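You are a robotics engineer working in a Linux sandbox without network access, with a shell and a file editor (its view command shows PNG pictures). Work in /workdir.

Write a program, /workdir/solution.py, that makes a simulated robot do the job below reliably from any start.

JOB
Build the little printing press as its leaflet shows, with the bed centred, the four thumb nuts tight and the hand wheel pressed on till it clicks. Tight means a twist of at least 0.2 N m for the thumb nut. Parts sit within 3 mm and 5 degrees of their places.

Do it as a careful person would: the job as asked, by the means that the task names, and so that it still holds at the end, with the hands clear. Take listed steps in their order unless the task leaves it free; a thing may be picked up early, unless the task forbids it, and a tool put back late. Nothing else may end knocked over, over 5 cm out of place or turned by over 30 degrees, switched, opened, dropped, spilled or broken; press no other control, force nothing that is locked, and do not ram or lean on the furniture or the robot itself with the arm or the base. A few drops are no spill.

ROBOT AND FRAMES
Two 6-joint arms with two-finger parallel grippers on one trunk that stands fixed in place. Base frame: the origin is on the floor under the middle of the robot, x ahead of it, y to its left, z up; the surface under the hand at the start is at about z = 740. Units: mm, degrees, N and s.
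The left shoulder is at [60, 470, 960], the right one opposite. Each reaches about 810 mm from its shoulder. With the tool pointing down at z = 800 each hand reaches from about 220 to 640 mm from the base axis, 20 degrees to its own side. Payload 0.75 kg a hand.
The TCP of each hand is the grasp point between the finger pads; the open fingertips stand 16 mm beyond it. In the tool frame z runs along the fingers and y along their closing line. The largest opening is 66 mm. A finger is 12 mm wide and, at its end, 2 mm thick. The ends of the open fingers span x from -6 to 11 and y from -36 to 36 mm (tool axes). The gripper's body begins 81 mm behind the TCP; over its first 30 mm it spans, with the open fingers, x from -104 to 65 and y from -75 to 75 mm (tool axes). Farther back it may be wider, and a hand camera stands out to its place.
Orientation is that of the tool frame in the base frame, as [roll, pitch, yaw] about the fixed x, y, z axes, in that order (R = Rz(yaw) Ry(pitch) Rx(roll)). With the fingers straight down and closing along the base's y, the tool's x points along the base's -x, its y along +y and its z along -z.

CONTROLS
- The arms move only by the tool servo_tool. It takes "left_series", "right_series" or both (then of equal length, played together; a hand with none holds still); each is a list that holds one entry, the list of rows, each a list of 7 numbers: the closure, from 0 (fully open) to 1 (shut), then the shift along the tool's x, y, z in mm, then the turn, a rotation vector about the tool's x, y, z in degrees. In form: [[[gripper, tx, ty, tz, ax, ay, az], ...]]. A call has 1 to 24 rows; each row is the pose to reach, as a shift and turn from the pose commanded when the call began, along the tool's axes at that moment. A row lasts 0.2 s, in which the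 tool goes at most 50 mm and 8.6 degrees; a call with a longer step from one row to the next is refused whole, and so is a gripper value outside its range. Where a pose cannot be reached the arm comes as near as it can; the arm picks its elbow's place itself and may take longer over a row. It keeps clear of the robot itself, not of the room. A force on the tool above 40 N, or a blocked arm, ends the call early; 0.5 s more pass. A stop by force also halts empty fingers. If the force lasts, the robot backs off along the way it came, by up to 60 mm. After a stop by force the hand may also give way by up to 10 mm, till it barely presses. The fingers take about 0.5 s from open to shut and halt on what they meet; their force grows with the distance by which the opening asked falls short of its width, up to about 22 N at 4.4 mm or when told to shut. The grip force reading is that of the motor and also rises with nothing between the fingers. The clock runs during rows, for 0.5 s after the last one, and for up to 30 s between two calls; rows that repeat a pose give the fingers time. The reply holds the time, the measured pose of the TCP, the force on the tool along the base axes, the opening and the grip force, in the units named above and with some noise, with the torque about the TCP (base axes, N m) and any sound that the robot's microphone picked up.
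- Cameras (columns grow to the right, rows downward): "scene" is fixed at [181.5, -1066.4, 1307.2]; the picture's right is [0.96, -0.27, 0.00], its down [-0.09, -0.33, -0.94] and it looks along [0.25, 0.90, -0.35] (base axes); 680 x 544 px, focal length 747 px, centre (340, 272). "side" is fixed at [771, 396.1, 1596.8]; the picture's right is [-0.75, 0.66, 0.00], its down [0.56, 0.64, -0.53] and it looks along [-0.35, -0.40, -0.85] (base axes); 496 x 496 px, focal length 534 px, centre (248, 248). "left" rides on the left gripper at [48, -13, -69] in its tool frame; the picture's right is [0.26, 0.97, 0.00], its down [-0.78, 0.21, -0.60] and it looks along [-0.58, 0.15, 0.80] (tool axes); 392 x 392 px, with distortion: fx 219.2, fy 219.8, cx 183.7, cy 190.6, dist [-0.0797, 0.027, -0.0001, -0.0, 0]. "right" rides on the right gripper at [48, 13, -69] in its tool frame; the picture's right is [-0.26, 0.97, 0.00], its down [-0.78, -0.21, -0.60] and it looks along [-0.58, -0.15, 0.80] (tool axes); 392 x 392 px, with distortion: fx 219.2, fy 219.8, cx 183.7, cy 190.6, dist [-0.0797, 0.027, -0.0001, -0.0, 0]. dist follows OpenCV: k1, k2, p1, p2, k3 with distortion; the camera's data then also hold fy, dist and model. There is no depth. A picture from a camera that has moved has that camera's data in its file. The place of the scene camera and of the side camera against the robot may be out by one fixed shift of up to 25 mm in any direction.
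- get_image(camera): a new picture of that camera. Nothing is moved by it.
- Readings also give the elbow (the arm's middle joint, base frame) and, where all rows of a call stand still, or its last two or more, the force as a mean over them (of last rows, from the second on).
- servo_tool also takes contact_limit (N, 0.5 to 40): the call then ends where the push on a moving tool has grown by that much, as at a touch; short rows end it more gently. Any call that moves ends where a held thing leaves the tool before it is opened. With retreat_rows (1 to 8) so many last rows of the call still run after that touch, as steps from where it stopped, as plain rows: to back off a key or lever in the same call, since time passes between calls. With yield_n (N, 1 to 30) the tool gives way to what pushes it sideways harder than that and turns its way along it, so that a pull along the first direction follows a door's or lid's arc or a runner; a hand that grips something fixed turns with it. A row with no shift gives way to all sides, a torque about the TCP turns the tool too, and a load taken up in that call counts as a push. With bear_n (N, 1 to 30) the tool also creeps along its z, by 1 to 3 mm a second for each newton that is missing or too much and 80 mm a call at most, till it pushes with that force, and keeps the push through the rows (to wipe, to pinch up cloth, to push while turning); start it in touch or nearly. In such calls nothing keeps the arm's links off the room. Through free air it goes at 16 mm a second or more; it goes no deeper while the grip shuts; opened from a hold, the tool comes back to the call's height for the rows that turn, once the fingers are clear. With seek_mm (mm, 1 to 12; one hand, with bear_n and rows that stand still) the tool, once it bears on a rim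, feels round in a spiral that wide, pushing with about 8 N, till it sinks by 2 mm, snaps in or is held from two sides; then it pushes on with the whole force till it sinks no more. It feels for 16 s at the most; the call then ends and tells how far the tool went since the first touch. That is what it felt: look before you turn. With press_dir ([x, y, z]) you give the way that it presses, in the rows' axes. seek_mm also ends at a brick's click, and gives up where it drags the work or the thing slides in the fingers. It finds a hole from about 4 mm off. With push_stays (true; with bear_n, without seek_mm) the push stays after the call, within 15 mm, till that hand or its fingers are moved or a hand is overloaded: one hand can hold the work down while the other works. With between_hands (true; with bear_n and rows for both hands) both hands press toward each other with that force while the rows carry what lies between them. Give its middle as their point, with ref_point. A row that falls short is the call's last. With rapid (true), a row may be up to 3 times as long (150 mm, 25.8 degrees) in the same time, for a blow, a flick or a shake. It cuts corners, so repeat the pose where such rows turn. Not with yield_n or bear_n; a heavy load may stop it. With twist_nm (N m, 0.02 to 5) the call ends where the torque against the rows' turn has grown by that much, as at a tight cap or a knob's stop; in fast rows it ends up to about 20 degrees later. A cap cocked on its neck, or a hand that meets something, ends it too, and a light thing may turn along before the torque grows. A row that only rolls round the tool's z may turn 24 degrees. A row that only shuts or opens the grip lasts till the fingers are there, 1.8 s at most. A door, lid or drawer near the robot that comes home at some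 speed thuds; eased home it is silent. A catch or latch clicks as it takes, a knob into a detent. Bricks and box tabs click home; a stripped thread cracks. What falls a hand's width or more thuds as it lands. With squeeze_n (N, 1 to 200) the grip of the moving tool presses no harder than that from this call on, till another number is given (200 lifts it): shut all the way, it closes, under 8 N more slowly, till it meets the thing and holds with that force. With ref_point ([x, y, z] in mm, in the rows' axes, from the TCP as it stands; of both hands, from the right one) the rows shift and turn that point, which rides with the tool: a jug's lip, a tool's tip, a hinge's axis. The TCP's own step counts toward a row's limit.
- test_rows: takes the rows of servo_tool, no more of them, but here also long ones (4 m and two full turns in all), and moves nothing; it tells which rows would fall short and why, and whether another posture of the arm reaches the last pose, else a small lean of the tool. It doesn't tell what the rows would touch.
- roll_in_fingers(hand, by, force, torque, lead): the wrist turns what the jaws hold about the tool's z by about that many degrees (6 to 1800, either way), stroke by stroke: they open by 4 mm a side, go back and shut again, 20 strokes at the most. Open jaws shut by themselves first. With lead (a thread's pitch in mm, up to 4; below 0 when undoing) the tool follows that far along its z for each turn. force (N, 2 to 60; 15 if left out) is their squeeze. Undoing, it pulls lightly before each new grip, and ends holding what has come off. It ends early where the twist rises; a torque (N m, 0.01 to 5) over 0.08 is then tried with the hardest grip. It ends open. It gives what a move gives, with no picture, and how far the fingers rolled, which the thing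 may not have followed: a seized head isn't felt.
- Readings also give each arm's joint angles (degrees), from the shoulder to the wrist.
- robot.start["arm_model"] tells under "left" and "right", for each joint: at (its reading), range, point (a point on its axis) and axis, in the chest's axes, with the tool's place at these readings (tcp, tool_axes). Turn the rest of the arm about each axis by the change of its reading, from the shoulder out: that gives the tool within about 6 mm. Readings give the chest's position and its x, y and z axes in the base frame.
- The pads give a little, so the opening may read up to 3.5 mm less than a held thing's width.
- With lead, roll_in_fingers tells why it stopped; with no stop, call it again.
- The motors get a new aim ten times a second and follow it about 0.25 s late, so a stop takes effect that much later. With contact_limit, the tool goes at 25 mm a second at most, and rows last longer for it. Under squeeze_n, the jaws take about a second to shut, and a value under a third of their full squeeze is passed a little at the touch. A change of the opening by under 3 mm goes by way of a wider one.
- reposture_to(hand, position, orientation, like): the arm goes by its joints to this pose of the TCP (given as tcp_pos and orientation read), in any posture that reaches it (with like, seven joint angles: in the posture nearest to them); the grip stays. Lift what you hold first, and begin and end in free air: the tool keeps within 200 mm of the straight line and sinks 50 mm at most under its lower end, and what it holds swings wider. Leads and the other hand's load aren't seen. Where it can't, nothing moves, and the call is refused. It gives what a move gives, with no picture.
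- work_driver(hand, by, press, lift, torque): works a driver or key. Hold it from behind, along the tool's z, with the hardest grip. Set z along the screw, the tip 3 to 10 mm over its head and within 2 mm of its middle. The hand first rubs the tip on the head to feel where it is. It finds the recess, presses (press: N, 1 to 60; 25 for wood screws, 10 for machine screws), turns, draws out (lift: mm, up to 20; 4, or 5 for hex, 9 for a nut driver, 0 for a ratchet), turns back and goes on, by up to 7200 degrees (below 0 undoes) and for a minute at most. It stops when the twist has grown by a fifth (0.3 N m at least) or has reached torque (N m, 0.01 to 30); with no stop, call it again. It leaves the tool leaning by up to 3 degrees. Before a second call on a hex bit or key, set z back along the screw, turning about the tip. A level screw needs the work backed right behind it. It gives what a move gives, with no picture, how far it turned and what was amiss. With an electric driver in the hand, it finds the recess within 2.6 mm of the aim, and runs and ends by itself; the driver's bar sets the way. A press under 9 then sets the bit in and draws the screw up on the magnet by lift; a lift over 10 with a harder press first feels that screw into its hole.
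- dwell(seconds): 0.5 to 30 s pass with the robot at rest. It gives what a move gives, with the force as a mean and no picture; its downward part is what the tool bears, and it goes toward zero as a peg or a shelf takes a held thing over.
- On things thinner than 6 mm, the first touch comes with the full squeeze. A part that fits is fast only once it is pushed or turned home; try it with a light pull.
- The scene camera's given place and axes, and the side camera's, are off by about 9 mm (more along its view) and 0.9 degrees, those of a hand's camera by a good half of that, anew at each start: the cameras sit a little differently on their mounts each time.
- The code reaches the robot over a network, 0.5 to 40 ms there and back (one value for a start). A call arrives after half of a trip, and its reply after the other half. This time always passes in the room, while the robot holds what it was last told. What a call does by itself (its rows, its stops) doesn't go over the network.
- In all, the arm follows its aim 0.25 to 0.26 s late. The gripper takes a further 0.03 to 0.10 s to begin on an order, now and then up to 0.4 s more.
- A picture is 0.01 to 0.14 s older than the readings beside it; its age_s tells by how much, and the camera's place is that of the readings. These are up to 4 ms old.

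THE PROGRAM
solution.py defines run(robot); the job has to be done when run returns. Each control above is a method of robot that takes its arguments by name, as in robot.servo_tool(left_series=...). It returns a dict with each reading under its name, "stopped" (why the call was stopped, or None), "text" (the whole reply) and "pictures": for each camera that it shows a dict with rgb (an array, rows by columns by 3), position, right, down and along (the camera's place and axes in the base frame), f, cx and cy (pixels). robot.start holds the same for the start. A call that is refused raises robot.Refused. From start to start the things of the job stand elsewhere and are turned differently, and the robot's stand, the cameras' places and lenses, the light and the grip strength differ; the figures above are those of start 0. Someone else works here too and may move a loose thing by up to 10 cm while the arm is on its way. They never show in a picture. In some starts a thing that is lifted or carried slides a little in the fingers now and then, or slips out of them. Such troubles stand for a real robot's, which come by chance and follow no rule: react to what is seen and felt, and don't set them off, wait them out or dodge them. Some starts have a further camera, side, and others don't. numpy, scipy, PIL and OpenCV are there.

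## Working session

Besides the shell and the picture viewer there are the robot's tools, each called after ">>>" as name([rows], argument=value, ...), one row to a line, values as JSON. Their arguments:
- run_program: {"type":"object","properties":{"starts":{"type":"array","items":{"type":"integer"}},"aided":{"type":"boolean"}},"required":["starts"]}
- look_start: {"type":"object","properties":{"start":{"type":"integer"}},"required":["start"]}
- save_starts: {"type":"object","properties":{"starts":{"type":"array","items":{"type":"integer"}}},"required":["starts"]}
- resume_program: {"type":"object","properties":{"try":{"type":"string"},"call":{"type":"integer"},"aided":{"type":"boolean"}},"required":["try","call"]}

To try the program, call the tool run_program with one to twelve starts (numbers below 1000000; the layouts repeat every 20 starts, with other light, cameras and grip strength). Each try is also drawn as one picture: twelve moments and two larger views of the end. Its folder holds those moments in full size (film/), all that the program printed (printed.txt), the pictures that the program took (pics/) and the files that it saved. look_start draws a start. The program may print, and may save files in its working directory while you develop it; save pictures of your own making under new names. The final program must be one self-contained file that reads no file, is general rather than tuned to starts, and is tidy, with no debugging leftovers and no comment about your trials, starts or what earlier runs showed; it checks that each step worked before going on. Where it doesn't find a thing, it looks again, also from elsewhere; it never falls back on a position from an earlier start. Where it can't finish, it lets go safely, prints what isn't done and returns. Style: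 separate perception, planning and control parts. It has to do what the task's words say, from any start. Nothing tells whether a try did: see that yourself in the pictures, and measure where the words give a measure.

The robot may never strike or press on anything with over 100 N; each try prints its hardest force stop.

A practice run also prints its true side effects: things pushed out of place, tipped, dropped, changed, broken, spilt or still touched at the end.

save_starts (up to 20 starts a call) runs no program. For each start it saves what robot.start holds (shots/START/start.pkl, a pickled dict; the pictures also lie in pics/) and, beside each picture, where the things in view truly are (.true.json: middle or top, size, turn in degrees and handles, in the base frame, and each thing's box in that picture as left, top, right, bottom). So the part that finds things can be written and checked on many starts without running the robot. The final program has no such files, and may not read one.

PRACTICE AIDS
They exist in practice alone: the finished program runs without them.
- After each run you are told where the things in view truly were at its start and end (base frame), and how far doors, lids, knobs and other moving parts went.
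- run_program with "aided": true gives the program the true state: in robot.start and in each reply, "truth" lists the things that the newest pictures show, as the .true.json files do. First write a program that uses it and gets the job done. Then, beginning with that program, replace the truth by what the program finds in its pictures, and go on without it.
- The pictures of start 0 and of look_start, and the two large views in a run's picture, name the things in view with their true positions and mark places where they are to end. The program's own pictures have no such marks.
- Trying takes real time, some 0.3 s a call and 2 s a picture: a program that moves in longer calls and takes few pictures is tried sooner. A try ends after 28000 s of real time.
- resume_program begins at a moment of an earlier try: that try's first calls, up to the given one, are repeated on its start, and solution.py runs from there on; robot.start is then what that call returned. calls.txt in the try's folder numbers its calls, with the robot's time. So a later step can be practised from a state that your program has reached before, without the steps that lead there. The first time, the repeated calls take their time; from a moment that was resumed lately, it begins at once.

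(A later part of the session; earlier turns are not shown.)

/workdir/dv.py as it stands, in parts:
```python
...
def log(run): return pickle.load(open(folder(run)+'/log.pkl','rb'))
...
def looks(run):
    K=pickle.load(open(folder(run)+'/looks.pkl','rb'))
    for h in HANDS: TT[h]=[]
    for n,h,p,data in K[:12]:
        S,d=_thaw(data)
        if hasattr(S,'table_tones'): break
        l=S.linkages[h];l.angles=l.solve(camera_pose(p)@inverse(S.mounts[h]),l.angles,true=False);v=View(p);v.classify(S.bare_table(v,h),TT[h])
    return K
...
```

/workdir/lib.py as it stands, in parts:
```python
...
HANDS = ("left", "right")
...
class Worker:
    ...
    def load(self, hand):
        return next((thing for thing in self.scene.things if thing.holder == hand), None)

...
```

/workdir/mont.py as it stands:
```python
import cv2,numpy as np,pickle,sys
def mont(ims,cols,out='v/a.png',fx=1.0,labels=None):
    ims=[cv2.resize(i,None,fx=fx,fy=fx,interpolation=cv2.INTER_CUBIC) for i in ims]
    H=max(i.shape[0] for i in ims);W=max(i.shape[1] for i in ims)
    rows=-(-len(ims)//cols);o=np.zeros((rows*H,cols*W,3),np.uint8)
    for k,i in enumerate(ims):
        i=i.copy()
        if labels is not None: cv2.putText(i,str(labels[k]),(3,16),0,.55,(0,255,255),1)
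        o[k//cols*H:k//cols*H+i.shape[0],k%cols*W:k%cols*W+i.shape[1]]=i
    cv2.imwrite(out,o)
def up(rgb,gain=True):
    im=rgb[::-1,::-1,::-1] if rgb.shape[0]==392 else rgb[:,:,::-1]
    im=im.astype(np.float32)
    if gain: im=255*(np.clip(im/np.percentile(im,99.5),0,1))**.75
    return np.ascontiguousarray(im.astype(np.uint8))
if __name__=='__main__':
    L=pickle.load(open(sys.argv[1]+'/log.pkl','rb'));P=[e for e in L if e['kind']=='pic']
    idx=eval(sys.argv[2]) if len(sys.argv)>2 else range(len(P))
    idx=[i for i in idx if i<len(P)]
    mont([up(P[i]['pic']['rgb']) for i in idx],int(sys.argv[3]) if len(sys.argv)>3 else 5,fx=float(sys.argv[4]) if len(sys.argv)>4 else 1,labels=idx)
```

```bash
cd /workdir && cat src/f_job.py src/y_rec.py t1.py; cat dv.py lk.py tm.py fs.py
```

```text
# ======================================================================================================
# The job
# ======================================================================================================

ATTEMPTS = 10
BENCH = pose((312, 10, TABLE), rot(Z * -108))       # where both hands reach all of the base from above


# A part's place on the base. It comes in along the z axis of way and first touches at the height entry above its
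# place; drop is how much higher than that the hand arrives.
Seat = collections.namedtuple("Seat", "kind hand local entry drop way")


def seat(kind, hand, place, yaw, entry, way=AXES):
    drop = max(STUD_TOP + STANDING[kind] - place[2] - entry * way[2, 2], 0) + 12
    return Seat(kind, hand, pose(place, rot(Z * yaw)), entry, drop, way)


def on_studs(kind, floor, ys=(0,)):
    return [seat(kind, hand, (-SIDE[hand] * STUD_X, y, floor + STANDING[kind]), 0, STUD_TOP - floor)
            for hand in HANDS for y in ys]


LEAFLET = [
    *on_studs("saddle", PLATE),
    seat("black roller", "right", (0, 0, 39), 90, 8),
    seat("rest", "left", (0, REST_Y, PLATE + 23), 90, 10), seat("rest", "right", (0, -REST_Y, PLATE + 23), 90, 10),
    *on_studs("spacer", 39),
    seat("bed", "left", (0, 0.7, 60.6), 0, 6),
    seat("silver roller", "right", (0, 0, 83.6), -90, 6),
    *on_studs("clamp", 84),
    *on_studs("nut", 106, (STUD_Y, -STUD_Y)),
    seat("wheel", "right", (AXLE_COLLAR + HUB_FACE, 0, 83.6), -90, AXLE_END - AXLE_COLLAR, rot(Y * 90)),
]


SHORT = {"saddle": 4, "nut": 10, "wheel": 5}        # how far short of its seat a part's slide ends
# How well a seat fixes a part, along the part's own axes.
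LEEWAY = {"black roller": (0.4, 1, 0.4), "silver roller": (0.4, 1, 0.4), "bed": (1, 1.2, 0.4), "nut": (0.4, 0.4, 2),
          "wheel": (0.4, 1.5, 0.4)}


class Builder(Worker):
    """Follows the leaflet."""

    def __init__(self, robot):
        super().__init__(robot)
        self.mounted = {}       # the part that sits at each step's seat

    def way_to_bench(self, count=12):
        start = self.scene.frame(self.base)
        turn = wrapped(heading(BENCH[:3, 0]) - heading(start[:3, 0]))
        return [pose(start[:3, 3] + share * (BENCH - start)[:3, 3], rot(Z * turn * share) @ start[:3, :3])
                for share in np.linspace(0, 1, count + 1)]

    def clear_way(self, mover, way):
        """Moves aside the loose parts that stand where the mover will pass; way() gives its frames."""
        for _ in range(12):
            things = self.planner.in_the_way(way(), mover.shape, 18, self.base, mover)
            if not things:
                return
            thing = max(things, key=lambda t: STANDING[t.kind])
            twins = sorted(self.scene.find(thing.kind), key=lambda t: -self.scene.frame(t)[1, 3])
            hand = HANDS[twins.index(thing) >= len(twins) / 2]
            avoid = [apply(frame, mover.shape.skeleton * 1.25)[::4, :2] for frame in way()]
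            if not self.shift(thing, (hand, other(hand)), (270, SIDE[hand] * 230), avoid):
                break
        raise Trouble(f"the way for the {mover} does not get clear")

    def stud_grip(self, hand, frame):
        stud = apply(frame, (-SIDE[hand] * STUD_X, -STUD_Y, 62 if len(self.mounted) < 6 else 114))
        axes = downward(heading(stud - self.scene.linkages[hand].shoulder) - SIDE[hand] * 38, 38)
        return pose(stud - axes @ (2, 0, 8), axes)

    def draw_base(self):
        """Draws the base to the bench with both hands, each holding a near stud."""
        self.require("base")
        scene, base = self.scene, self.base
        self.clear_way(base, self.way_to_bench)
        for hand in HANDS:
            arm = self.arms[hand]
            arm.closure = 0.4
            self.travel(hand, shifted(self.stud_grip(hand, scene.frame(base)), Z * 105), alone=hand == "left")
            self.look(hand)
            arm.line(self.stud_grip(hand, scene.frame(base)), 15)
            arm.settle(self.stud_grip(hand, scene.frame(base)), (2, 2, 3, 3, 3, 3), tries=2)
            arm.grip(0, squeeze_n=200)
            note("stud", arm.linkage.width)
        passed = []
        for _ in range(6):
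            passed.append(base.local)
            way = self.way_to_bench(40)
            distance = np.linalg.norm(way[-1][:3, 3] - way[0][:3, 3])
            if distance < 25:
                break
            way = way[1:][:int(40 * 110 / distance)]
            way = way[::-1][::int(200 / distance) + 1][::-1]
            stopped = self.rig.play({arm: arm.lead(arm.through([self.stud_grip(hand, frame) for frame in way]))
                                     for hand, arm in self.arms.items()})
            left, right = (apply(self.arms[hand].tool, (2, 0, 8)) for hand in HANDS)
            axes = rot(Z * heading(right - left))
            base.local = pose((*((left + right) / 2 + axes[:, 1] * STUD_Y)[:2], TABLE), axes)
            note("drag", stopped, way[-1][:3, 3], heading(way[-1][:3, 0]), base.local[:3, 3], heading(axes[:, 0]), left, right, [a.linkage.width for a in self.arms.values()])
        self.rig.play({arm: [arm.angles] for arm in self.arms.values()})
        scene.put(base, None, base.local, spreads(6, 6, 0.2, 0.2, 0.2, 4))
        for hand in HANDS:
            self.arms[hand].grip(30)
            self.rise(hand, 110)
            self.look(hand)
            self.park(hand)
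        for thing in self.planner.in_the_way(passed + [base.local], base.shape, 15, base):
            self.miss(thing)
        self.find_strays()

    def find_strays(self):
        for kind in ORDER:
            if self.scene.strayed(kind):
                self.search(kind)

    def draw_bed(self, hand, bed):
        """Draws the bed toward the shoulder under two fingertips, as it is too flat for a leaning grasp."""
        arm, scene = self.arms[hand], self.scene

        def way():
            outward = (scene.frame(bed)[:3, 3] - arm.linkage.shoulder) * (1, 1, 0)
            return [shifted(scene.frame(bed), unit(outward) * length)
                    for length in np.linspace(0, min(535 - np.linalg.norm(outward), -40), 7)]

        def touch(frame, height):
            outward = (scene.frame(bed)[:3, 3] - arm.linkage.shoulder)[:2]
            axes = downward(heading(outward), np.degrees(np.arcsin(np.clip((np.linalg.norm(outward) - 570) / 200, 0, 0.7))))
            return pose(frame[:3, 3] + Z * (STANDING["bed"] + height + 5 * abs(axes[2, 0])) - axes @ TIP, axes)

        self.clear_way(bed, way)
        arm.closure = 0.0
        self.travel(hand, touch(scene.frame(bed), 60))
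        self.look(hand)
        arm.closure = 0.55
        arm.line(touch(scene.frame(bed), 8))
        arm.line(touch(scene.frame(bed), -5), 3, free=False)
        start = arm.tool[:3, 3]
        note("press bed", apply(arm.tool, TIP), self.rig.reply[hand + "_force"])
        arm.follow(arm.through([touch(frame, -5) for frame in way()[1:]]), free=False)
        note("drawn bed", apply(arm.tool, TIP), self.rig.reply[hand + "_force"])
        scene.put(bed, None, shifted(bed.local, (arm.tool[:3, 3] - start) * (1, 1, 0)), spreads(5, 5, 0.2, 0.2, 0.2, 5))
        self.rise(hand, 70)
        arm.grip(OPENING)
        self.look(hand)

    def require(self, kind):
        """The things of a kind that are yet to be mounted; they are looked for if need be."""
        self.search(kind)
        things = [thing for thing in self.scene.find(kind) if not thing.lost and thing.holder is None]
        if not things:
            raise Missing(f"a {kind} is not to be found")
        return things

    def goal(self, seat):
        return self.scene.frame(self.base) @ shifted(seat.local, Z * SHORT.get(seat.kind, 0))

    def choose(self, seat):
        """A part for the seat and the hand to take it. One that has tipped over or is out of reach is dealt with first."""
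        scene = self.scene
        for _ in range(6):
            things = self.require(seat.kind)
            thing = max(things, key=lambda t: 1e3 * self.on_base(t) + SIDE[seat.hand] * scene.frame(t)[1, 3])
            place = scene.frame(thing)[:3, 3]
            hands = nearest_hands(place)
            for hand in dict.fromkeys((seat.hand, hands[0])):
                if self.planner.transfer(hand, thing, [self.goal(seat)], True):
                    return hand, thing
            if seat.kind == "bed" and np.linalg.norm((place - scene.linkages[hands[0]].shoulder)[:2]) > 540:
                self.draw_bed(hands[0], thing)
            elif not self.shift(thing, dict.fromkeys((seat.hand, *hands)), (350, SIDE[seat.hand] * 220)):
                self.make_room(thing)
        raise Trouble(f"no hand gets a grasp on the {seat.kind}")

    def on_base(self, thing):
        return np.abs((inverse(self.scene.frame(self.base)) @ self.scene.frame(thing))[:2, 3]).max() < 90

    def make_room(self, thing):
        """Moves away a loose part that stands too near for the fingers to get at a thing."""
        frame = self.scene.frame(thing)
        keep_out = [frame[:3, 3] + cuboid((-80, -80, 0), (80, 80, 1)).corners]
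        for margin in (10, 25, 50):
            for neighbour in self.planner.in_the_way([frame], thing.shape, margin, self.base, thing):
                hands = nearest_hands(frame[:3, 3])
                if self.shift(neighbour, hands, (300, SIDE[hands[0]] * 260), keep_out):
                    return
        self.miss(thing)
        raise Trouble(f"the fingers cannot get at the {thing}")

    def sits(self, thing, seat):
        """Whether a part is at its seat; a nut or the wheel may stand short of it."""
        astray, short = self.astray(thing, seat), {"nut": 14, "wheel": 8}.get(seat.kind, 0)
        astray[2] -= astray[2].clip(0, short)
        tilt = np.linalg.norm(np.cross(self.scene.frame(thing)[:3, 2], Z))
        return np.linalg.norm(astray[:3]) < (2.4 if seat.kind in UNGUIDED else 5) and (seat.kind in ROUND or tilt < 0.08)

    def leave(self, hand, thing, seat):
        """Lets go of a part at its seat and checks that it sits there, in doubt from a second place."""
        level = self.astray(thing, seat)[2].clip(-3, 12) if seat.kind in ("nut", "wheel") else 0
        settled = shifted(seat.local, seat.way[:, 2] * level), spreads(*LEEWAY.get(seat.kind, (0.4,) * 3), 0.3, 0.3, 0.3)
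        self.release(hand, thing, self.base, *settled)
        self.scene.loosen(self.base, spreads(1, 1, 0, 0, 0, 0.7))
        for lookout in itertools.chain([None], self.planner.lookouts(hand, self.scene.frame(thing)[:3, 3])):
            if lookout is not None:
                self.scene.put(thing, self.base, *settled)
                self.peer(hand, lookout)
            self.look(hand, {thing: spreads(2, 2, 2, 1, 1, 2)})
            note("seated", thing, self.astray(thing, seat), thing.fit and np.array(thing.fit[3:6]) * 100, self.rig.reply["clock"])
            if thing.fit and self.sits(thing, seat):
                if seat.kind in BLOCKS and np.abs(self.astray(thing, seat)).max() > 1.2:
                    self.scene.put(thing, self.base, *settled)
                return
            if thing.fit and lookout is not None:
                break
        self.scene.hand_over(thing, None)
        raise Trouble(f"the {thing} does not sit at its place")

    def grip_for(self, hand, thing, seat, grip):
        """Grips a part for its seat; returns the seat, turned to suit the way that the part is held."""
        goal = self.goal(seat)
        return seat._replace(local=seat.local @ inverse(goal) @ grip(hand, thing, [goal], True))

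    def fit_part(self, step):
        """Fetches a step's part and puts it in its seat."""
        seat = LEAFLET[step]
        hand, thing = self.choose(seat)
        turned = self.grip_for(hand, thing, seat, self.pick)
        self.rig.snapped = False
        self.insert(hand, thing, turned, SHORT.get(seat.kind, 0))
        self.mounted[step] = thing
        try:
            if seat.kind == "wheel":
                self.press_on(hand, thing, turned)
        finally:
            self.leave(hand, thing, seat)

    def secure(self, wheel, seat):
        """Takes the wheel anew as long as it has not clicked, or holds the roller off its middle."""
        for _ in range(3):
            if self.rig.snapped and abs(self.astray(wheel, seat)[2]) < 2:
                return
            turned = self.grip_for(seat.hand, wheel, seat, self.take)
            try:
                self.press_on(seat.hand, wheel, turned)
            finally:
                self.leave(seat.hand, wheel, seat)
        if not self.rig.snapped:
            raise Trouble("the wheel does not click home")

    def mount(self, step):
        """Does a step of the leaflet, or what a failed try has left of it."""
        seat = LEAFLET[step]
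        self.require("base")
        if not self.planner.reaches(seat.hand, seat.kind, shifted(self.goal(seat), Z * seat.entry * seat.way[2, 2])):
            self.draw_base()
        if step in self.mounted and self.mounted[step].holder is None:
            del self.mounted[step]
        if step not in self.mounted:
            for thing in self.require(seat.kind):
                if seat.kind in ("nut", "wheel") and self.sits(thing, seat):
                    self.scene.hand_over(thing, self.base)
                    self.mounted[step] = thing
        if step not in self.mounted:
            self.fit_part(step)
        if seat.kind == "nut":
            self.screw_down(seat.hand, self.mounted[step], seat)
        if seat.kind == "wheel":
            self.secure(self.mounted[step], seat)

    def put_away(self, hand, thing):
        """Stands a held part on a free place, in any way that the grasp allows, to be looked at afresh."""
        self.rise(hand, max(905 - self.arms[hand].tool[2, 3], 10))
        obstacles, grasp = self.planner.obstacles(thing), thing.grasp._replace(tool=inverse(thing.local))
        for lie in LIES[thing.kind]:
            for frames in self.planner.free_places(hand, thing, lie, (330, SIDE[hand] * 230)):
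                frames = np.concatenate([frame @ symmetries(thing.kind) for frame in frames])
                _, i = self.planner.best_frame(hand, frames, grasp, HOLDS[thing.kind].ease, obstacles, TABLE, 60)
                if i is not None:
                    self.set_down(hand, thing, frames[i])
                    thing.lost = True
                    return
        raise Trouble(f"there is no place for the {thing}")

    def free_hands(self):
        """Empties the hands and draws them up, after a step has failed."""
        for hand, arm in self.arms.items():
            thing = self.load(hand)
            if thing:
                arm.grip(0)
                if abs(arm.linkage.width - thing.grasp.width) > 5:
                    self.lose(thing)
                else:
                    arm.held = arm.linkage.width
                    self.put_away(hand, thing)
            if not self.parked[hand]:
                arm.grip(min(max(arm.linkage.width + 12, 30), OPENING))
                self.rise(hand, np.clip(900 - arm.tool[2, 3], 5, 50))

    def persist(self, step, *arguments):
        """Tries a step again and again, putting right what each failure has left."""
        misses = 0
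        for attempt in range(ATTEMPTS):
            try:
                if attempt:
                    self.free_hands()
                    self.find_strays()
                return step(*arguments)
            except Trouble as trouble:
                note("TROUBLE", trouble, self.rig.reply["clock"])
                misses += isinstance(trouble, Missing)
                self.planner.berth += 6 * self.rig.hemmed
                self.rig.hemmed = False
                if attempt == ATTEMPTS - 1 or misses > 1:
                    raise

    def withdraw(self):
        self.free_hands()
        for hand in HANDS:
            self.park(hand)


def run(robot):
    builder, step = Builder(robot), 0
    try:
        builder.persist(builder.survey)
        builder.persist(builder.draw_base)
        for step in range(len(LEAFLET)):
            builder.persist(builder.mount, step)
        print("The press is built.")
    except Trouble as trouble:
        print(f"Stopped, because {trouble}. Not done: " + ", ".join(seat.kind for seat in LEAFLET[step:]) + ".")
    try:
        builder.persist(builder.withdraw)
    except Trouble as trouble:
        print(f"The hands could not be cleared: {trouble}.")


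# ---- development only
import pickle, time, sys, os
np.set_printoptions(suppress=True, linewidth=200, precision=1)
NOTES = []
def note(*a):
    NOTES.append(" ".join(map(str, a)))
    if a[0] in ("TROUBLE", "DROPPED"): print(NOTES[-1][:90])
CAP = 2300
class Recorder:
    def __init__(self, robot, calls=0):
        self.robot, self.start, self.Refused, self.log = robot, robot.start, robot.Refused, [("start", {}, robot.start)]
        self.calls = calls
    def __getattr__(self, name):
        def call(**kw):
            r = getattr(self.robot, name)(**kw)
            self.calls += 1
            self.log.append((name, kw, r))
            if r.get("clock", 0) > CAP: raise RuntimeError("time cap")
            return r
        return call
    def save(self):
        pickle.dump(self.log, open("log.pkl", "wb"))
Thing.unseen, Thing.faith, Planner.berth, Rig.hemmed = 0, None, 0.0, False
class OldFit:
    def __new__(cls, *a): return Fit(*(a + (0,))[:8])
def freeze(x):
    import io
    class P(pickle.Pickler):
        def persistent_id(self, o):
            if isinstance(o, Recorder): return "robot"
            if isinstance(o, Shape): return "shape:" + [k for k, s in SHAPES.items() if s is o][0]
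            if isinstance(o, type) and globals().get(o.__name__) is o and o.__module__ == Shape.__module__: return "class:" + o.__name__
            if isinstance(o, dict) and "stopped" in o: return "reply"
    f = io.BytesIO(); P(f, 2).dump(x); return f.getvalue()
def thaw(data, robot=None):
    x = _thaw(data, robot); S = x[0] if isinstance(x, tuple) else x.scene
    if not hasattr(S, "hints"): S.hints, S.stands = [], []
    return x
def _thaw(data, robot=None):
    import io
    class U(pickle.Unpickler):
        def persistent_load(self, k):
            if k == "robot": return robot
            if k == "class:Fit": return OldFit
            if k == "reply": return robot and robot.start
            return (SHAPES if k[0] == "s" else globals())[k[6:]]
    return U(io.BytesIO(data)).load()
_observe = Scene.observe
LOOKS = []
def observe(self, hand, picture, doubted=None):
    LOOKS.append((REC.calls, hand, picture, freeze((self, doubted))))
    return _observe(self, hand, picture, doubted)
Scene.observe = observe
def mark(b, name):
    note(f"== {name} call {REC.calls} clock {b.rig.reply.get('clock')} real {time.time() - T0:.0f}")
    open(f"state{REC.calls}.pkl", "wb").write(freeze(b))
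def session(robot, work, resume=None):
    global REC, T0
    T0 = time.time()
    REC = Recorder(robot, resume[1] if resume else 0)
    b = thaw(open(f"/workdir/runs/{resume[0]}/state{resume[1]}.pkl", "rb").read(), REC) if resume else Builder(REC)
    if not hasattr(b.rig, "snapped"): b.rig.snapped = False
    try:
        work(b)
    except Exception:
        import traceback; print(traceback.format_exc()[-700:])
    open("notes.txt", "w").write("\n".join(NOTES) + "\n")
    print("clock", b.rig.reply.get("clock"), "real", round(time.time() - T0))
    pickle.dump(LOOKS, open("looks.pkl", "wb"))
    REC.log = [(n, k, {a: v for a, v in r.items() if a != "pictures"}) if n != "start" else (n, k, r) for n, k, r in REC.log]
    REC.save()
def work(b):
    try:
        b.persist(b.survey); mark(b, "survey")
        b.persist(b.draw_base); mark(b, "base")
        for step in range(len(LEAFLET)):
            b.persist(b.mount, step); mark(b, f"{step} {LEAFLET[step].kind}")
        print("BUILT")
    except Trouble as t:
        print("GAVE UP", t)
    b.persist(b.withdraw)
def run(robot):
    session(robot, work)
import sys,pickle,json,glob,time
import numpy as np
exec(open('/workdir/lib.py').read()+open('/workdir/src/y_rec.py').read().split('_observe =')[0],globals())
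import mont
np.set_printoptions(suppress=True,linewidth=220,precision=1)
KIND={'press base':'base','black saddle block':'saddle','white spacer block':'spacer','red clamp block':'clamp','bed rest':'rest','press bed':'bed','thumb nut':'nut','black roller':'black roller','silver roller':'silver roller'}
def truths(T):
    out=[]
    for t in T:
        k=KIND.get(t['name'])
        if not k: continue
        c=np.array(t['centre'],float);yaw=t['yaw']+(90 if k=='rest' else 0)
        if k=='base': c[2]-=61
        elif abs(c[2]-740-STANDING[k])<1.1: c[2]=740+STANDING[k]
        if k=='silver roller': c+=rot(Z*yaw)@[0,-20.5,0]
        out.append((k,pose(c,rot(Z*yaw))))
    return out
def draw(S,view,hand,fx=2,plain=False):
    im=cv2.resize(np.ascontiguousarray(mont.up(view.rgb)[::-1,::-1]),None,fx=fx,fy=fx,interpolation=cv2.INTER_CUBIC)
    def dots(P,col):
        if not plain:
            for p in view.pixels(P): cv2.circle(im,tuple((((p+.5)*fx-.5)*8).astype(int)),7 if fx>1.4 else 4,col,-1,16,3)
    P=apply(inverse(S.mount(hand)),finger_outline(S.linkages[hand].width)[:,:3]);dots(P[view.shows(P)],(255,255,0))
    for t in S.things:
        seen=inverse(S.camera(hand))@S.frame(t);rows,_=S.visibility(view,t.shape,S.screens(hand,t))(seen)
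        dots(apply(seen,rows[:,:3]),(0,0,255) if t.lost else (0,255,0) if t.fit else (255,0,255))
    return np.ascontiguousarray(im[::-1,::-1])
def compare(S,T,show=True):
    TT=truths(T);A=[];B=[];nm=[];Yw=[]
    for t in S.things:
        c=[M for k,M in TT if k==t.kind]
        if c:
            F=S.frame(t);M=min(c,key=lambda M:np.linalg.norm(M[:3,3]-F[:3,3]));A.append(F[:3,3]);B.append(M[:3,3]);nm.append(t.kind+'?'*int(t.lost));Yw.append(0 if t.kind=='nut' else wrapped(heading(F[:3,0])-heading(M[:3,0]),180))
    A,B=np.array(A),np.array(B);d=A-B;m=np.median(d,0)
    ok=np.linalg.norm(d-m,axis=1)<15;Rr=Rotation.align_vectors(A[ok]-A[ok].mean(0),B[ok]-B[ok].mean(0))[0];e=A-A[ok].mean(0)-Rr.apply(B-B[ok].mean(0));ya=Rr.as_rotvec(degrees=True)[2]
    miss=[k for k in COUNTS for i in range(COUNTS[k]-len(S.find(k)))]
    if show: print('shift',m.round(1),'rms %.1f'%np.sqrt(np.median((e**2).sum(1))),'bad',[(n,x.round(1).tolist(),round(float(y-ya),1)) for n,x,y in zip(nm,e,Yw) if np.linalg.norm(x)>2.5 or abs(y-ya)>2.5 or '?' in n],'missing',miss)
def folder(run): return sorted(glob.glob('/workdir/runs/'+run+('' if run.endswith('/') else '*')))[0]
def log(run): return pickle.load(open(folder(run)+'/log.pkl','rb'))
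def state(run,n): return thaw(open(folder(run)+f'/state{n}.pkl','rb').read())
TT={h:[] for h in HANDS}
def looks(run):
    K=pickle.load(open(folder(run)+'/looks.pkl','rb'))
    for h in HANDS: TT[h]=[]
    for n,h,p,data in K[:12]:
        S,d=_thaw(data)
        if hasattr(S,'table_tones'): break
        l=S.linkages[h];l.angles=l.solve(camera_pose(p)@inverse(S.mounts[h]),l.angles,true=False);v=View(p);v.classify(S.bare_table(v,h),TT[h])
    return K
thaw0=thaw
def thaw(data,robot=None):
    x=thaw0(data,robot);S=x[0] if isinstance(x,tuple) else x.scene
    if not hasattr(S,'table_tones'): S.table_tones={h:list(TT[h]) for h in HANDS}
    return x
def replay(entry):
    n,h,p,data=entry;S,d=thaw(data);v=S.observe(h,p,d);return S,v,h
def fits(S): return ' '.join(f'{t.kind[:6]}{"" if t.holder is None else "*"}:{t.fit.support:.2f}/{t.fit.likeness:.2f}' if t.fit else t.kind[:6]+'?' for t in S.things if t.fit or t.lost)
"""lk.py RUN "indices or c<call>" cols fx [plain]: redo looks with the current lib and draw them"""
from dv import *
K=looks(sys.argv[1]);idx=eval(sys.argv[2]);cols=int(sys.argv[3]) if len(sys.argv)>3 else 4;fx=float(sys.argv[4]) if len(sys.argv)>4 else 1
ims=[];lab=[]
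for i in idx:
    if i>=len(K): continue
    S,v,h=replay(K[i]);ims.append(draw(S,v,h,fx,len(sys.argv)>5));lab.append(f'{i%len(K)} c{K[i][0]} {h[0]}');print(lab[-1],fits(S))
mont.mont(ims,cols,labels=lab)
"""tm.py "start:index ..." cols fx [plain]: looks from several runs"""
from dv import *
ims=[];lab=[];cur=None
for x in sys.argv[1].split():
    s,i=x.split(':')
    if s!=cur: K=looks('*_start'+s+'/' if s.isdigit() else s);cur=s
    S,v,h=replay(K[int(i)]);ims.append(draw(S,v,h,float(sys.argv[3]),len(sys.argv)>4));lab.append(x[-9:]);print(x,fits(S))
mont.mont(ims,int(sys.argv[2]),labels=lab)
"""fs.py RUNPREFIX: force stops and sounds"""
from dv import *
for f in sorted(glob.glob(f'runs/{sys.argv[1]}*/log.pkl')):
    L=pickle.load(open(f,'rb'))
    for i,(n,k,r) in enumerate(L):
        s=r.get('stopped')
        if s and 'twist' not in s and 'torque' not in s or r.get('heard'):
            h='left' if 'left_series' in k else 'right'
            print(f.split('/')[1],i,r['clock'],h[0],r[h+'_tcp_pos'],r[h+'_force'],r[h+'_gripper_width'],(s or '')[:110],r.get('heard',''))
```

```bash
cd /workdir && ls runs | tail -14; python fs.py 025 | cut -c1-190 | grep -v "^$" | awk '{print}' | head -90
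```

```text
024_start76
024_start77
025_start78
025_start79
025_start80
025_start81
025_start82
025_start83
025_start84
025_start85
025_start86
025_start87
025_start88
025_start89
025_start78 577 835.9 l [330.1, 83.8, 869.0] [-2.2, 2.7, -1.4] 0.0 stopped in row 14 (left hand): the held thing left the tool; the commanded pose is now the measured one 
025_start78 625 891.2 r [496.1, -136.8, 798.4] [-11.4, -8.9, 0.6] 0.0 stopped in row 1 (right hand): the held thing left the tool; the commanded pose is now the measured one 
025_start78 889 1277.2 r [317.8, -86.8, 837.0] [-0.1, -10.4, -4.1] 54.8  snap
025_start79 388 557.7 l [320.1, 11.4, 904.0] [0.4, -3.0, 1.3] 0.0 stopped in row 20 (left hand): the held thing left the tool; the commanded pose is now the measured one 
025_start80 375 529.2 r [671.8, -151.3, 774.9] [5.2, 3.0, 0.0] 31.0 stopped in row 1 (right hand): the force on the tool passed its limit at 40 N (the readings are from after the 
025_start80 848 1238.3 r [312.6, -89.9, 835.7] [-1.4, -5.1, -3.2] 54.4  snap
025_start81 340 513.5 l [559.9, 174.1, 892.8] [-20.4, 13.1, -2.6] 0.0 stopped in row 10 (left hand): the held thing left the tool; the commanded pose is now the measured one 
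025_start81 906 1363.0 r [306.0, -85.5, 835.6] [-3.9, -11.2, -1.1] 54.9  snap
025_start82 334 476.1 r [403.8, -114.2, 932.5] [-2.7, -6.0, -1.7] 0.0 stopped in row 9 (right hand): the held thing left the tool; the commanded pose is now the measured one 
025_start83 907 1312.6 r [318.4, -88.2, 838.0] [-0.4, -5.8, -3.9] 53.6  snap
025_start84 35 59.1 l [359.9, 154.6, 820.4] [-0.9, 0.1, 0.4] 0.0 stopped in row 1 (left hand): the held thing left the tool; the commanded pose is now the measured one 
025_start85 163 268.1 r [607.8, -164.6, 770.1] [-15.3, -10.3, 2.2] 31.2 stopped in row 4 (right hand): the force on the tool passed its limit at 40 N (the readings are from after the 
025_start85 307 441.9 r [393.7, -147.1, 819.0] [-0.9, -1.7, 1.2] 0.0 stopped in row 1 (right hand): the held thing left the tool; the commanded pose is now the measured one 
025_start85 365 584.0 r [301.8, -245.2, 800.8] [1.7, 1.4, -1.7] 0.1 stopped in row 4 (right hand): the held thing left the tool; the commanded pose is now the measured one 
025_start86 260 380.9 r [489.4, -249.6, 911.4] [14.1, 5.5, 0.2] 0.1 stopped in row 8 (right hand): the held thing left the tool; the commanded pose is now the measured one 
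025_start86 310 468.4 r [356.0, -135.9, 917.3] [11.3, 10.5, -0.7] 0.0 stopped in row 11 (right hand): the held thing left the tool; the commanded pose is now the measured one thud
025_start86 980 1456.8 r [308.2, -89.9, 840.5] [3.3, -4.1, -3.8] 53.3  snap
025_start87 36 62.7 r [354.6, -17.7, 817.1] [2.9, 3.9, 1.0] 0.0 stopped in row 1 (right hand): the held thing left the tool; the commanded pose is now the measured one 
025_start87 1057 1437.9 r [303.1, -100.0, 831.2] [1.1, -1.7, -0.9] 53.3  snap
025_start88 643 953.5 l [375.9, 68.1, 869.6] [-3.5, 4.7, -1.6] 0.0 stopped in row 17 (left hand): the held thing left the tool; the commanded pose is now the measured one 
025_start88 1003 1490.1 r [309.5, -81.4, 832.5] [-7.0, -13.6, -6.1] 54.6  snap
025_start89 1022 1443.5 r [307.8, -100.1, 832.7] [-0.5, -5.7, -3.3] 53.5  snap
```

```bash
cd /workdir && for s in 78 79 80 81 82 83 84 85 86 87 88 89; do echo "--- $s"; grep -E "TROUBLE|DROPPED" runs/025_start$s/notes.txt | cut -c1-110 | head -14; grep "==" runs/025_start$s/notes.txt | tail -1; done
```

```text
--- 78
TROUBLE the fingers slid off the nut 835.9
TROUBLE a part slipped out of the fingers 890.4
DROPPED nut [ 493.4 -140.6  784. ]
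TROUBLE the fingers slid off the nut 1190.2
== 15 wheel call 894 clock 1281.2 real 2275
--- 79
TROUBLE a part slipped out of the fingers 557.7
DROPPED bed [331.3  15.1 890.7]
TROUBLE a bed is not to be found 869.0
TROUBLE a bed is not to be found 1222.8
== 6 spacer call 351 clock 501.2 real 852
--- 80
== 15 wheel call 853 clock 1242.7 real 2190
--- 81
TROUBLE a part slipped out of the fingers 513.5
DROPPED bed [564.  167.8 879.7]
TROUBLE the fingers slid off the nut 987.0
== 15 wheel call 911 clock 1366.9 real 2415
--- 82
TROUBLE a part slipped out of the fingers 476.1
DROPPED spacer [ 398.1 -112.8  905.8]
TROUBLE the spacer is no longer where it was 535.8
TROUBLE the spacer is no longer where it was 554.6
TROUBLE the spacer is no longer where it was 573.2
TROUBLE the spacer is no longer where it was 591.8
TROUBLE the spacer is no longer where it was 609.8
TROUBLE the spacer is no longer where it was 628.6
TROUBLE the spacer is no longer where it was 646.8
TROUBLE the spacer is no longer where it was 665.4
TROUBLE the spacer is no longer where it was 684.2
== 5 spacer call 324 clock 459.1 real 783
--- 83
TROUBLE the fingers slid off the nut 898.1
== 15 wheel call 912 clock 1316.4 real 2288
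--- 84
TROUBLE a part slipped out of the fingers 58.0
DROPPED spacer [365.2 152.8 796.6]
TROUBLE the spacer is no longer where it was 411.9
TROUBLE the spacer is no longer where it was 429.9
TROUBLE the spacer is no longer where it was 448.9
TROUBLE the spacer is no longer where it was 467.0
TROUBLE the spacer is no longer where it was 484.8
TROUBLE the spacer is no longer where it was 503.4
TROUBLE the spacer is no longer where it was 521.2
TROUBLE the spacer is no longer where it was 539.0
TROUBLE the spacer is no longer where it was 557.2
TROUBLE the spacer is no longer where it was 575.9
== 4 rest call 262 clock 397.9 real 673
--- 85
TROUBLE the saddle lies the other way up 50.8
TROUBLE the saddle is not where it was 56.4
TROUBLE a part slipped out of the fingers 441.9
DROPPED spacer [ 391.7 -148.2  780.7]
TROUBLE the right arm cannot reach [ 329. -190.  834.] 479.5
TROUBLE the right arm cannot reach [ 330. -190.  834.] 532.3
TROUBLE a part slipped out of the fingers 584.0
DROPPED spacer [ 297.7 -230.1  788.1]
TROUBLE the right arm cannot reach [ 329. -191.  835.] 616.7
TROUBLE the right arm cannot reach [ 329. -191.  835.] 661.6
TROUBLE the right arm cannot reach [ 330. -190.  834.] 707.2
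TROUBLE the right arm cannot reach [ 331. -190.  834.] 749.5
TROUBLE the right arm cannot reach [ 330. -190.  835.] 794.4
TROUBLE the right arm cannot reach [ 330. -191.  834.] 845.4
== 5 spacer call 296 clock 425.9 real 713
--- 86
TROUBLE a part slipped out of the fingers 380.9
DROPPED rest [ 487.6 -247.4  889.1]
TROUBLE a part slipped out of the fingers 468.4
DROPPED rest [ 356.9 -136.5  895.2]
== 15 wheel call 985 clock 1461.4 real 2540
--- 87
TROUBLE a part slipped out of the fingers 61.6
DROPPED spacer [354.6 -10.2 795.8]
TROUBLE the rest does not go in 537.4
== 15 wheel call 1064 clock 1443.7 real 2471
--- 88
TROUBLE the left hand has no grasp for the saddle 143.9
TROUBLE the fingers slid off the nut 953.5
== 15 wheel call 1008 clock 1494.4 real 2565
--- 89
TROUBLE the fingers slid off the nut 918.4
== 15 wheel call 1027 clock 1448.0 real 2562
```

```bash
cd /workdir && cat > z.py <<'E'
from dv import *
for s,a,b in (('82',334,380),('84',262,300)):
    K=looks('025_start'+s)
    print(s,[(i,k[0],k[1][0]) for i,k in enumerate(K) if a<=k[0]<=b])
E
python z.py; tail -22 runs/025_start82/notes.txt | cut -c1-150 | head -8
```

```text
82 [(80, 339, 'r'), (81, 341, 'r'), (82, 343, 'r'), (83, 347, 'r'), (84, 349, 'r'), (85, 355, 'r'), (86, 358, 'r'), (87, 360, 'r'), (88, 364, 'r'), (89, 367, 'r'), (90, 369, 'r'), (91, 373, 'r'), (92, 376, 'r'), (93, 378, 'r')]
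84 [(63, 262, 'r'), (64, 266, 'l'), (65, 268, 'l'), (66, 272, 'l'), (67, 274, 'l'), (68, 276, 'l'), (69, 280, 'l'), (70, 282, 'l'), (71, 284, 'l'), (72, 288, 'l'), (73, 290, 'l'), (74, 292, 'l'), (75, 296, 'l'), (76, 298, 'l'), (77, 300, 'l')]
   slide 62.9 0.9 [-0.7  0.6 67.5 -0.1 -0.  -0.1] [-1.3, 2.3, 12.1]
   slide 63.0 0.9 [-1.1  0.  63.4  0.1 -0.  -0. ] [1.8, -1.5, 4.6]
   slide 43.4 1.2 [-0.2 -0.9 43.5  0.3 -0.1  0. ] [1.0, -1.3, 3.8]
   slide 23.5 1.3 [-0.4  0.5 23.2  0.2  0.   0.1] [-0.6, -3.0, 3.6]
   slide 3.2 1.1 [ 0.1  0.5  3.4  0.1 -0.1  0. ] [-0.7, -2.6, 5.1]
   slide -1 1.3 [ 0.3  0.6  0.5 -0.   0.   0. ] [-0.7, 0.2, 10.1]
   slide -3.5 2.8 [ 0.5  0.8  0.4  0.1 -0.1  0. ] [-2.1, 0.7, 16.1]
seated spacer [ 0.2  0.3  0.6 -0.   0.1 -0. ] [98.  72.2 60.6] 459.1
```

```bash
cd /workdir && python tm.py "82:80 82:81 82:82 82:83 82:84 82:85 82:86 82:87 84:64 84:65 84:67 84:68" 4 1 | cut -c1-200
```

```text
82:80 base:1.00/0.84 nut:1.00/0.82 saddle*:0.95/0.67 nut:0.98/0.79 nut:0.89/0.85 spacer:0.99/0.67 black *:0.99/0.60
82:81 wheel:0.81/0.68 nut:0.83/0.80 spacer:0.99/0.76 silver:0.85/0.38
82:82 wheel:0.75/0.65 nut:0.79/0.78 spacer:0.98/0.53 silver:0.79/0.29
82:83 wheel:0.85/0.53 nut:0.92/0.74 spacer*:0.97/0.27
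82:84 nut:0.86/0.85 clamp:1.00/0.84 spacer*:0.96/0.48
82:85 nut:0.91/0.83 clamp:1.00/0.83 spacer:0.96/0.57
82:86 wheel:0.85/0.67 clamp:1.00/0.81 spacer:0.97/0.34
82:87 wheel:0.87/0.60 clamp:0.96/0.82 spacer?
84:64 base:0.96/0.66 spacer:0.92/0.31 saddle*:0.91/0.31 saddle*:0.87/0.38 black *:0.59/0.25
84:65 base:0.93/0.63 spacer? saddle*:0.88/0.35 saddle*:0.92/0.30 black *:0.78/0.38
84:67 base:0.97/0.67 spacer:0.92/0.32 saddle*:0.90/0.30 saddle*:0.87/0.37 black *:0.58/0.24
84:68 base:0.91/0.64 spacer? saddle*:0.86/0.36 saddle*:0.93/0.31 black *:0.72/0.39
```

View /workdir/v/a.png

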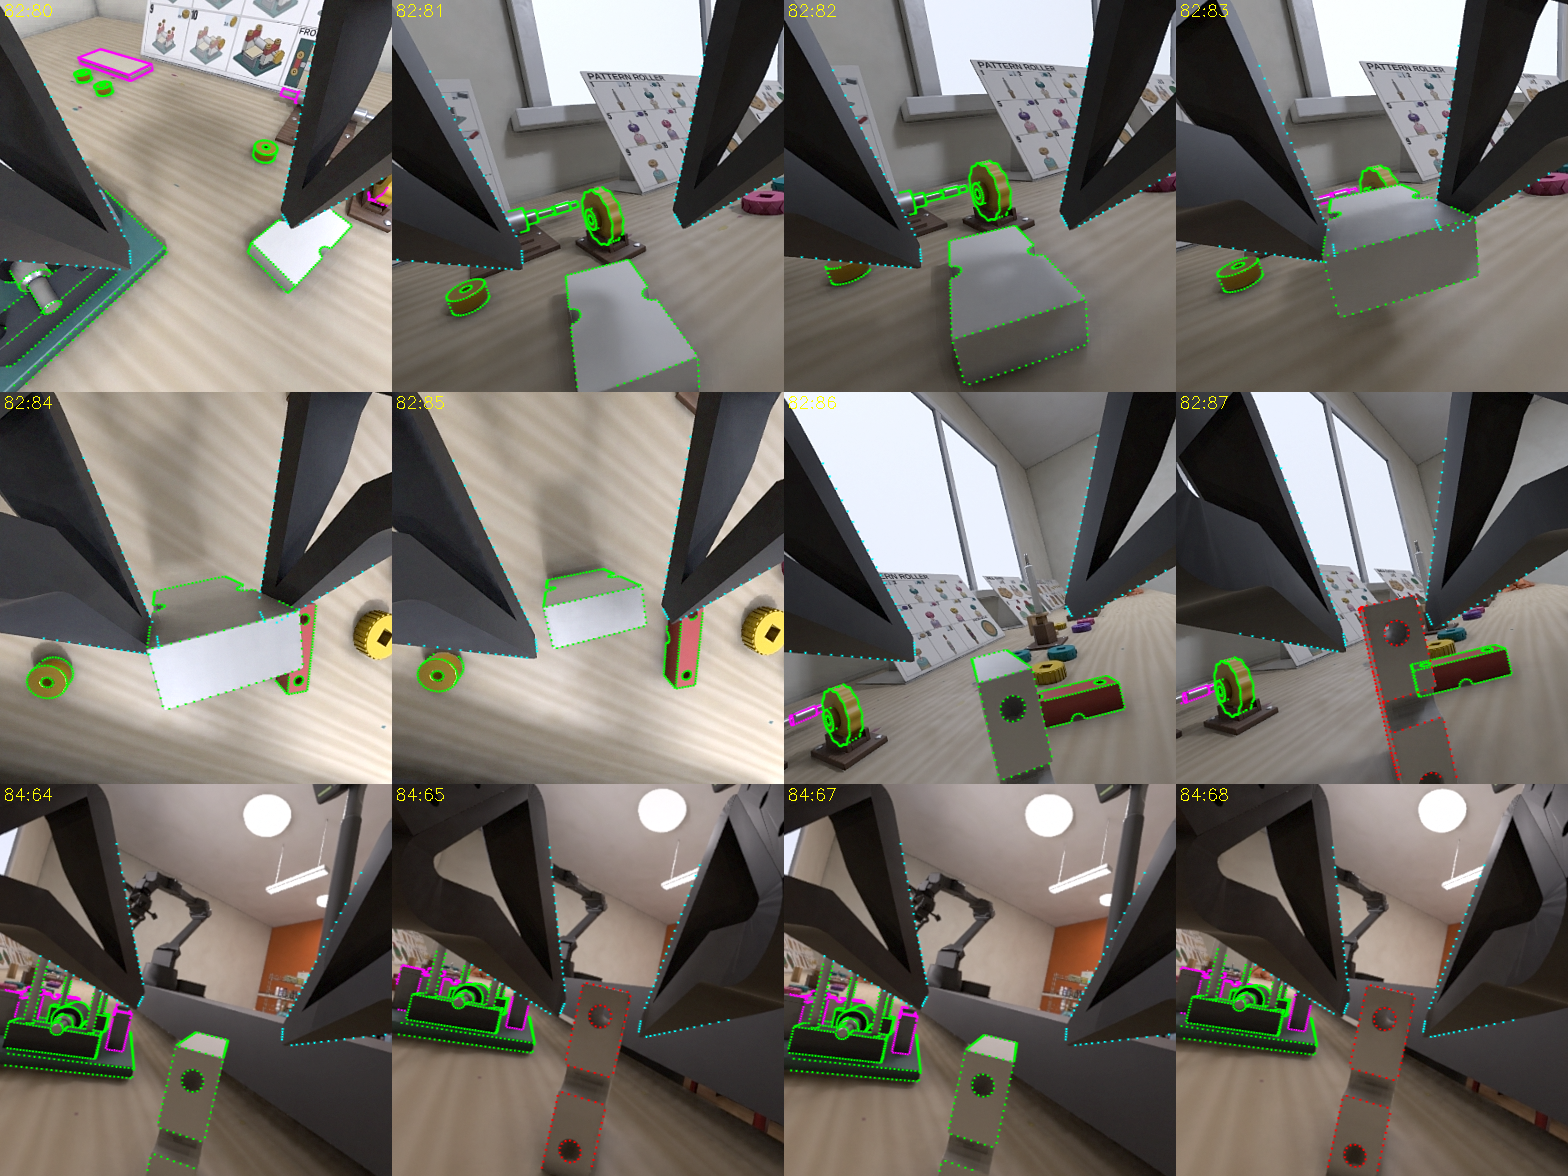

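```bash
cd /workdir && cat > z.py <<'E'
from dv import *
for s,a,b in (('79',380,460),('85',300,400)):
    K=looks('025_start'+s)
    print(s,[(i,k[0],k[1][0]) for i,k in enumerate(K) if a<=k[0]<=b])
E
python z.py; grep -n -A30 "DROPPED" runs/025_start85/notes.txt | cut -c1-150 | head -20;  python tm.py "79:88 79:89 79:90 79:91 79:92 79:93 79:94 79:95" 4 1 | cut -c1-200
```

```text
79 [(90, 381, 'l'), (91, 387, 'l'), (92, 393, 'l'), (93, 395, 'l'), (94, 397, 'l'), (95, 399, 'l'), (96, 402, 'r'), (97, 404, 'r'), (98, 407, 'l'), (99, 409, 'l'), (100, 412, 'r'), (101, 415, 'l'), (102, 418, 'r'), (103, 421, 'l'), (104, 424, 'r'), (105, 427, 'l'), (106, 429, 'l'), (107, 432, 'r'), (108, 434, 'r'), (109, 437, 'l'), (110, 439, 'l'), (111, 442, 'r'), (112, 445, 'l'), (113, 448, 'r'), (114, 451, 'l'), (115, 454, 'r'), (116, 456, 'r'), (117, 459, 'l')]
85 [(72, 301, 'r'), (73, 306, 'r'), (74, 312, 'r'), (75, 314, 'r'), (76, 316, 'r'), (77, 320, 'r'), (78, 324, 'r'), (79, 330, 'r'), (80, 334, 'r'), (81, 336, 'r'), (82, 338, 'r'), (83, 342, 'r'), (84, 346, 'r'), (85, 352, 'r'), (86, 356, 'r'), (87, 358, 'r'), (88, 360, 'r'), (89, 370, 'r'), (90, 372, 'r'), (91, 374, 'r'), (92, 379, 'r'), (93, 383, 'r'), (94, 388, 'r'), (95, 392, 'r'), (96, 394, 'r'), (97, 396, 'r')]
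87:DROPPED spacer [ 391.7 -148.2  780.7]
88-pick right spacer [ 395.7 -145.   750. ] tilt 32 45 44.1 478.1
89-TROUBLE the right arm cannot reach [ 329. -190.  834.] 479.5
90-pick right spacer [ 292.8 -229.3  750.3] tilt 32 45 43.9 530.9
91-TROUBLE the right arm cannot reach [ 330. -190.  834.] 532.3
92-pick right spacer [ 293.9 -229.8  750.2] tilt 32 45 44.4 581.8
93-TROUBLE a part slipped out of the fingers 584.0
94:DROPPED spacer [ 297.7 -230.1  788.1]
95-pick right spacer [ 299.9 -228.5  750.1] tilt 32 45 44.0 615.3
96-TROUBLE the right arm cannot reach [ 329. -191.  835.] 616.7
97-pick right spacer [ 292.8 -229.6  750.1] tilt 32 45 44.3 660.2
98-TROUBLE the right arm cannot reach [ 329. -191.  835.] 661.6
99-pick right spacer [ 291.5 -231.   750.1] tilt 32 45 44.3 705.8
100-TROUBLE the right arm cannot reach [ 330. -190.  834.] 707.2
101-pick right spacer [ 291.2 -228.9  750.1] tilt 32 45 44.2 748.0
102-TROUBLE the right arm cannot reach [ 331. -190.  834.] 749.5
103-pick right spacer [ 292.  -229.6  750.1] tilt 32 45 44.4 793.1
104-TROUBLE the right arm cannot reach [ 330. -190.  835.] 794.4
105-pick right spacer [ 292.1 -230.2  750.1] tilt 32 45 44.1 844.0
106-TROUBLE the right arm cannot reach [ 330. -191.  834.] 845.4
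79:88 bed:0.91/0.62
79:89 nut:0.87/0.83 bed:1.00/0.70
79:90 nut:0.83/0.78 bed:0.99/0.65
79:91 nut:0.83/0.81 bed*:0.97/0.59
79:92 base:0.72/0.25 spacer*:0.98/0.75 bed? wheel:0.87/0.62 nut:0.95/0.86 nut:0.94/0.80 clamp:0.93/0.77 spacer*:0.93/0.40 silver:0.69/0.39
79:93 base:0.69/0.54 spacer*:0.84/0.31 clamp:1.00/0.82 bed? nut:0.97/0.84 spacer*:0.94/0.46 saddle*:0.98/0.22 silver:0.73/0.26
79:94 base:0.80/0.71 spacer*:1.00/0.65 bed? nut:0.94/0.83 nut:0.97/0.75 spacer*:0.94/0.48
79:95 base:0.84/0.69 spacer*:0.88/0.48 clamp:1.00/0.79 bed? wheel:0.80/0.62 nut:0.97/0.84 nut:0.88/0.80 clamp:0.95/0.80 spacer*:0.96/0.58
```

View /workdir/v/a.png

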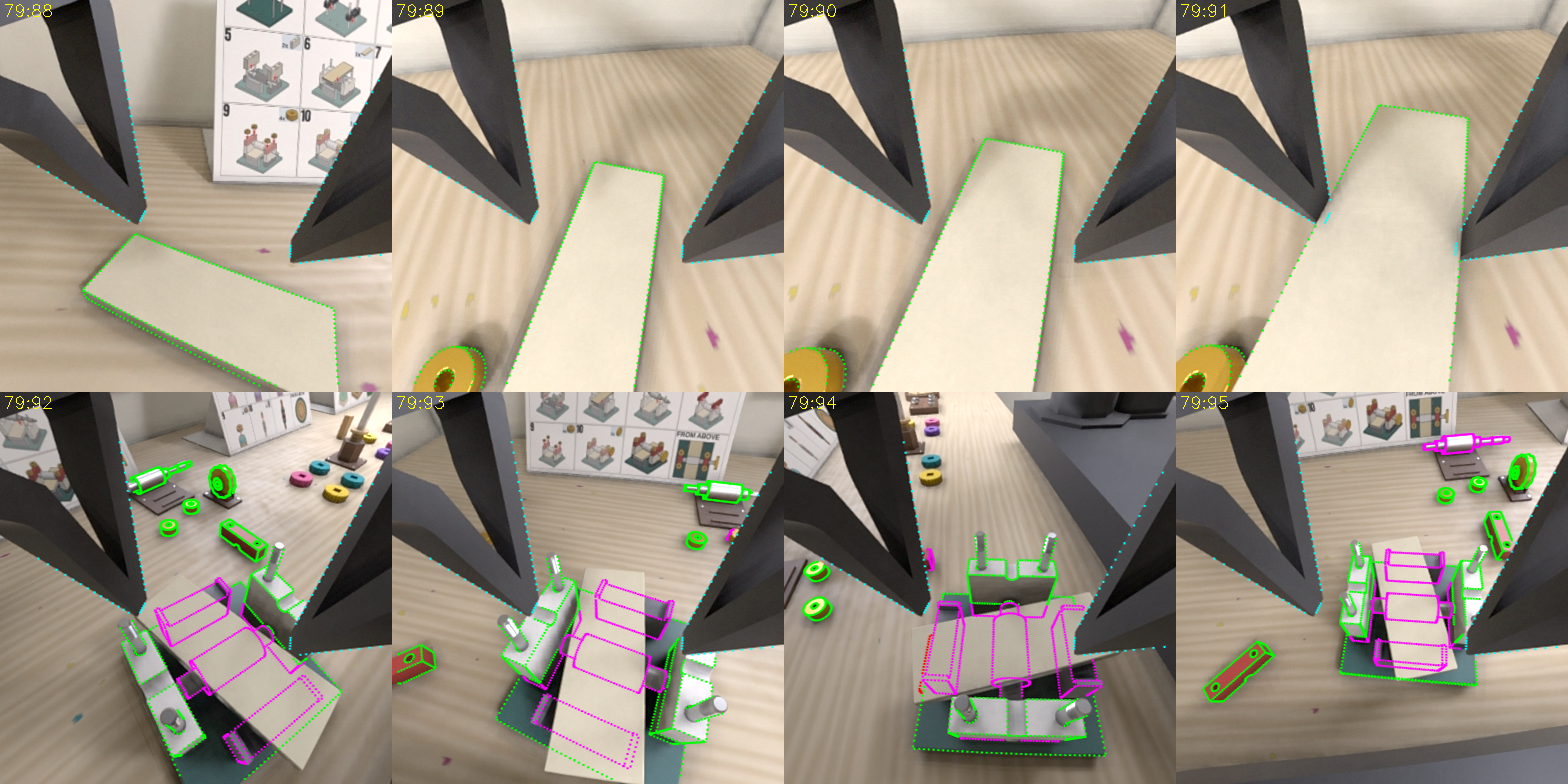

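```bash
cd /workdir && cat > z.py <<'E'
from dv import *
import os
tot=0
for f in sorted(glob.glob('runs/02[2-5]*/log.pkl')):
    L=pickle.load(open(f,'rb'));out=[];picks=0;last={}
    for i,(n,k,r) in enumerate(L):
        if n!='servo_tool': continue
        for h in HANDS:
            if h+'_series' in k:
                rows=k[h+'_series'][0]
                if k.get('squeeze_n') and rows[-1][0]==1: last[h]=(r['clock'],r[h+'_gripper_width'],r[h+'_tcp_pos']);picks+=1
                if 'left the tool' in r['text'] and h in last:
                    out.append(f"w{last[h][1]:.0f} dt{r['clock']-last[h][0]:.1f} at{np.round(r[h+'_tcp_pos']).astype(int).tolist()} t{r['clock']:.0f}")
    print(f.split('/')[1],picks,round(L[-1][2].get('clock',0) or L[-2][2].get('clock',0)),out)
E
python z.py | cut -c1-260
```

```text
022_start43 20 949 []
023_start60 62 1817 ['w19 dt2.1 at[269, 27, 834] t412', 'w19 dt2.1 at[425, -154, 821] t524']
023_start61 15 896 []
023_start62 23 929 []
023_start63 2 105 []
023_start64 70 2006 ['w26 dt13.1 at[312, 81, 871] t1201', 'w54 dt4.7 at[290, -55, 854] t1692']
023_start65 71 2702 ['w20 dt2.4 at[306, -211, 826] t1060']
023_start66 15 1182 []
023_start67 70 3633 ['w53 dt47.5 at[290, -73, 845] t1958']
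024_start68 56 1234 []
024_start69 61 1743 []
024_start70 54 1186 []
024_start71 32 2700 ['w19 dt2.1 at[369, 14, 805] t84', 'w19 dt3.1 at[434, 197, 803] t186']
024_start72 57 1279 ['w25 dt12.9 at[318, 89, 871] t938']
024_start73 57 1300 []
024_start74 57 1257 []
024_start75 58 1422 []
024_start76 54 1279 []
024_start77 58 1497 []
025_start78 58 1288 ['w26 dt11.9 at[330, 84, 869] t836', 'w26 dt2.2 at[496, -137, 798] t891']
025_start79 15 1227 ['w57 dt6.7 at[320, 11, 904] t558']
025_start80 57 1249 []
025_start81 58 1374 ['w58 dt5.1 at[560, 174, 893] t514']
025_start82 14 691 ['w20 dt4.4 at[404, -114, 932] t476']
025_start83 55 1322 []
025_start84 10 585 ['w19 dt2.5 at[360, 155, 820] t59']
025_start85 20 867 ['w20 dt2.9 at[394, -147, 819] t442', 'w44 dt2.2 at[302, -245, 801] t584']
025_start86 63 1468 ['w19 dt4.3 at[489, -250, 911] t381', 'w19 dt5.2 at[356, -136, 917] t468']
025_start87 58 1450 ['w20 dt2.5 at[355, -18, 817] t63']
025_start88 61 1501 ['w26 dt12.2 at[376, 68, 870] t954']
025_start89 61 1455 []
```

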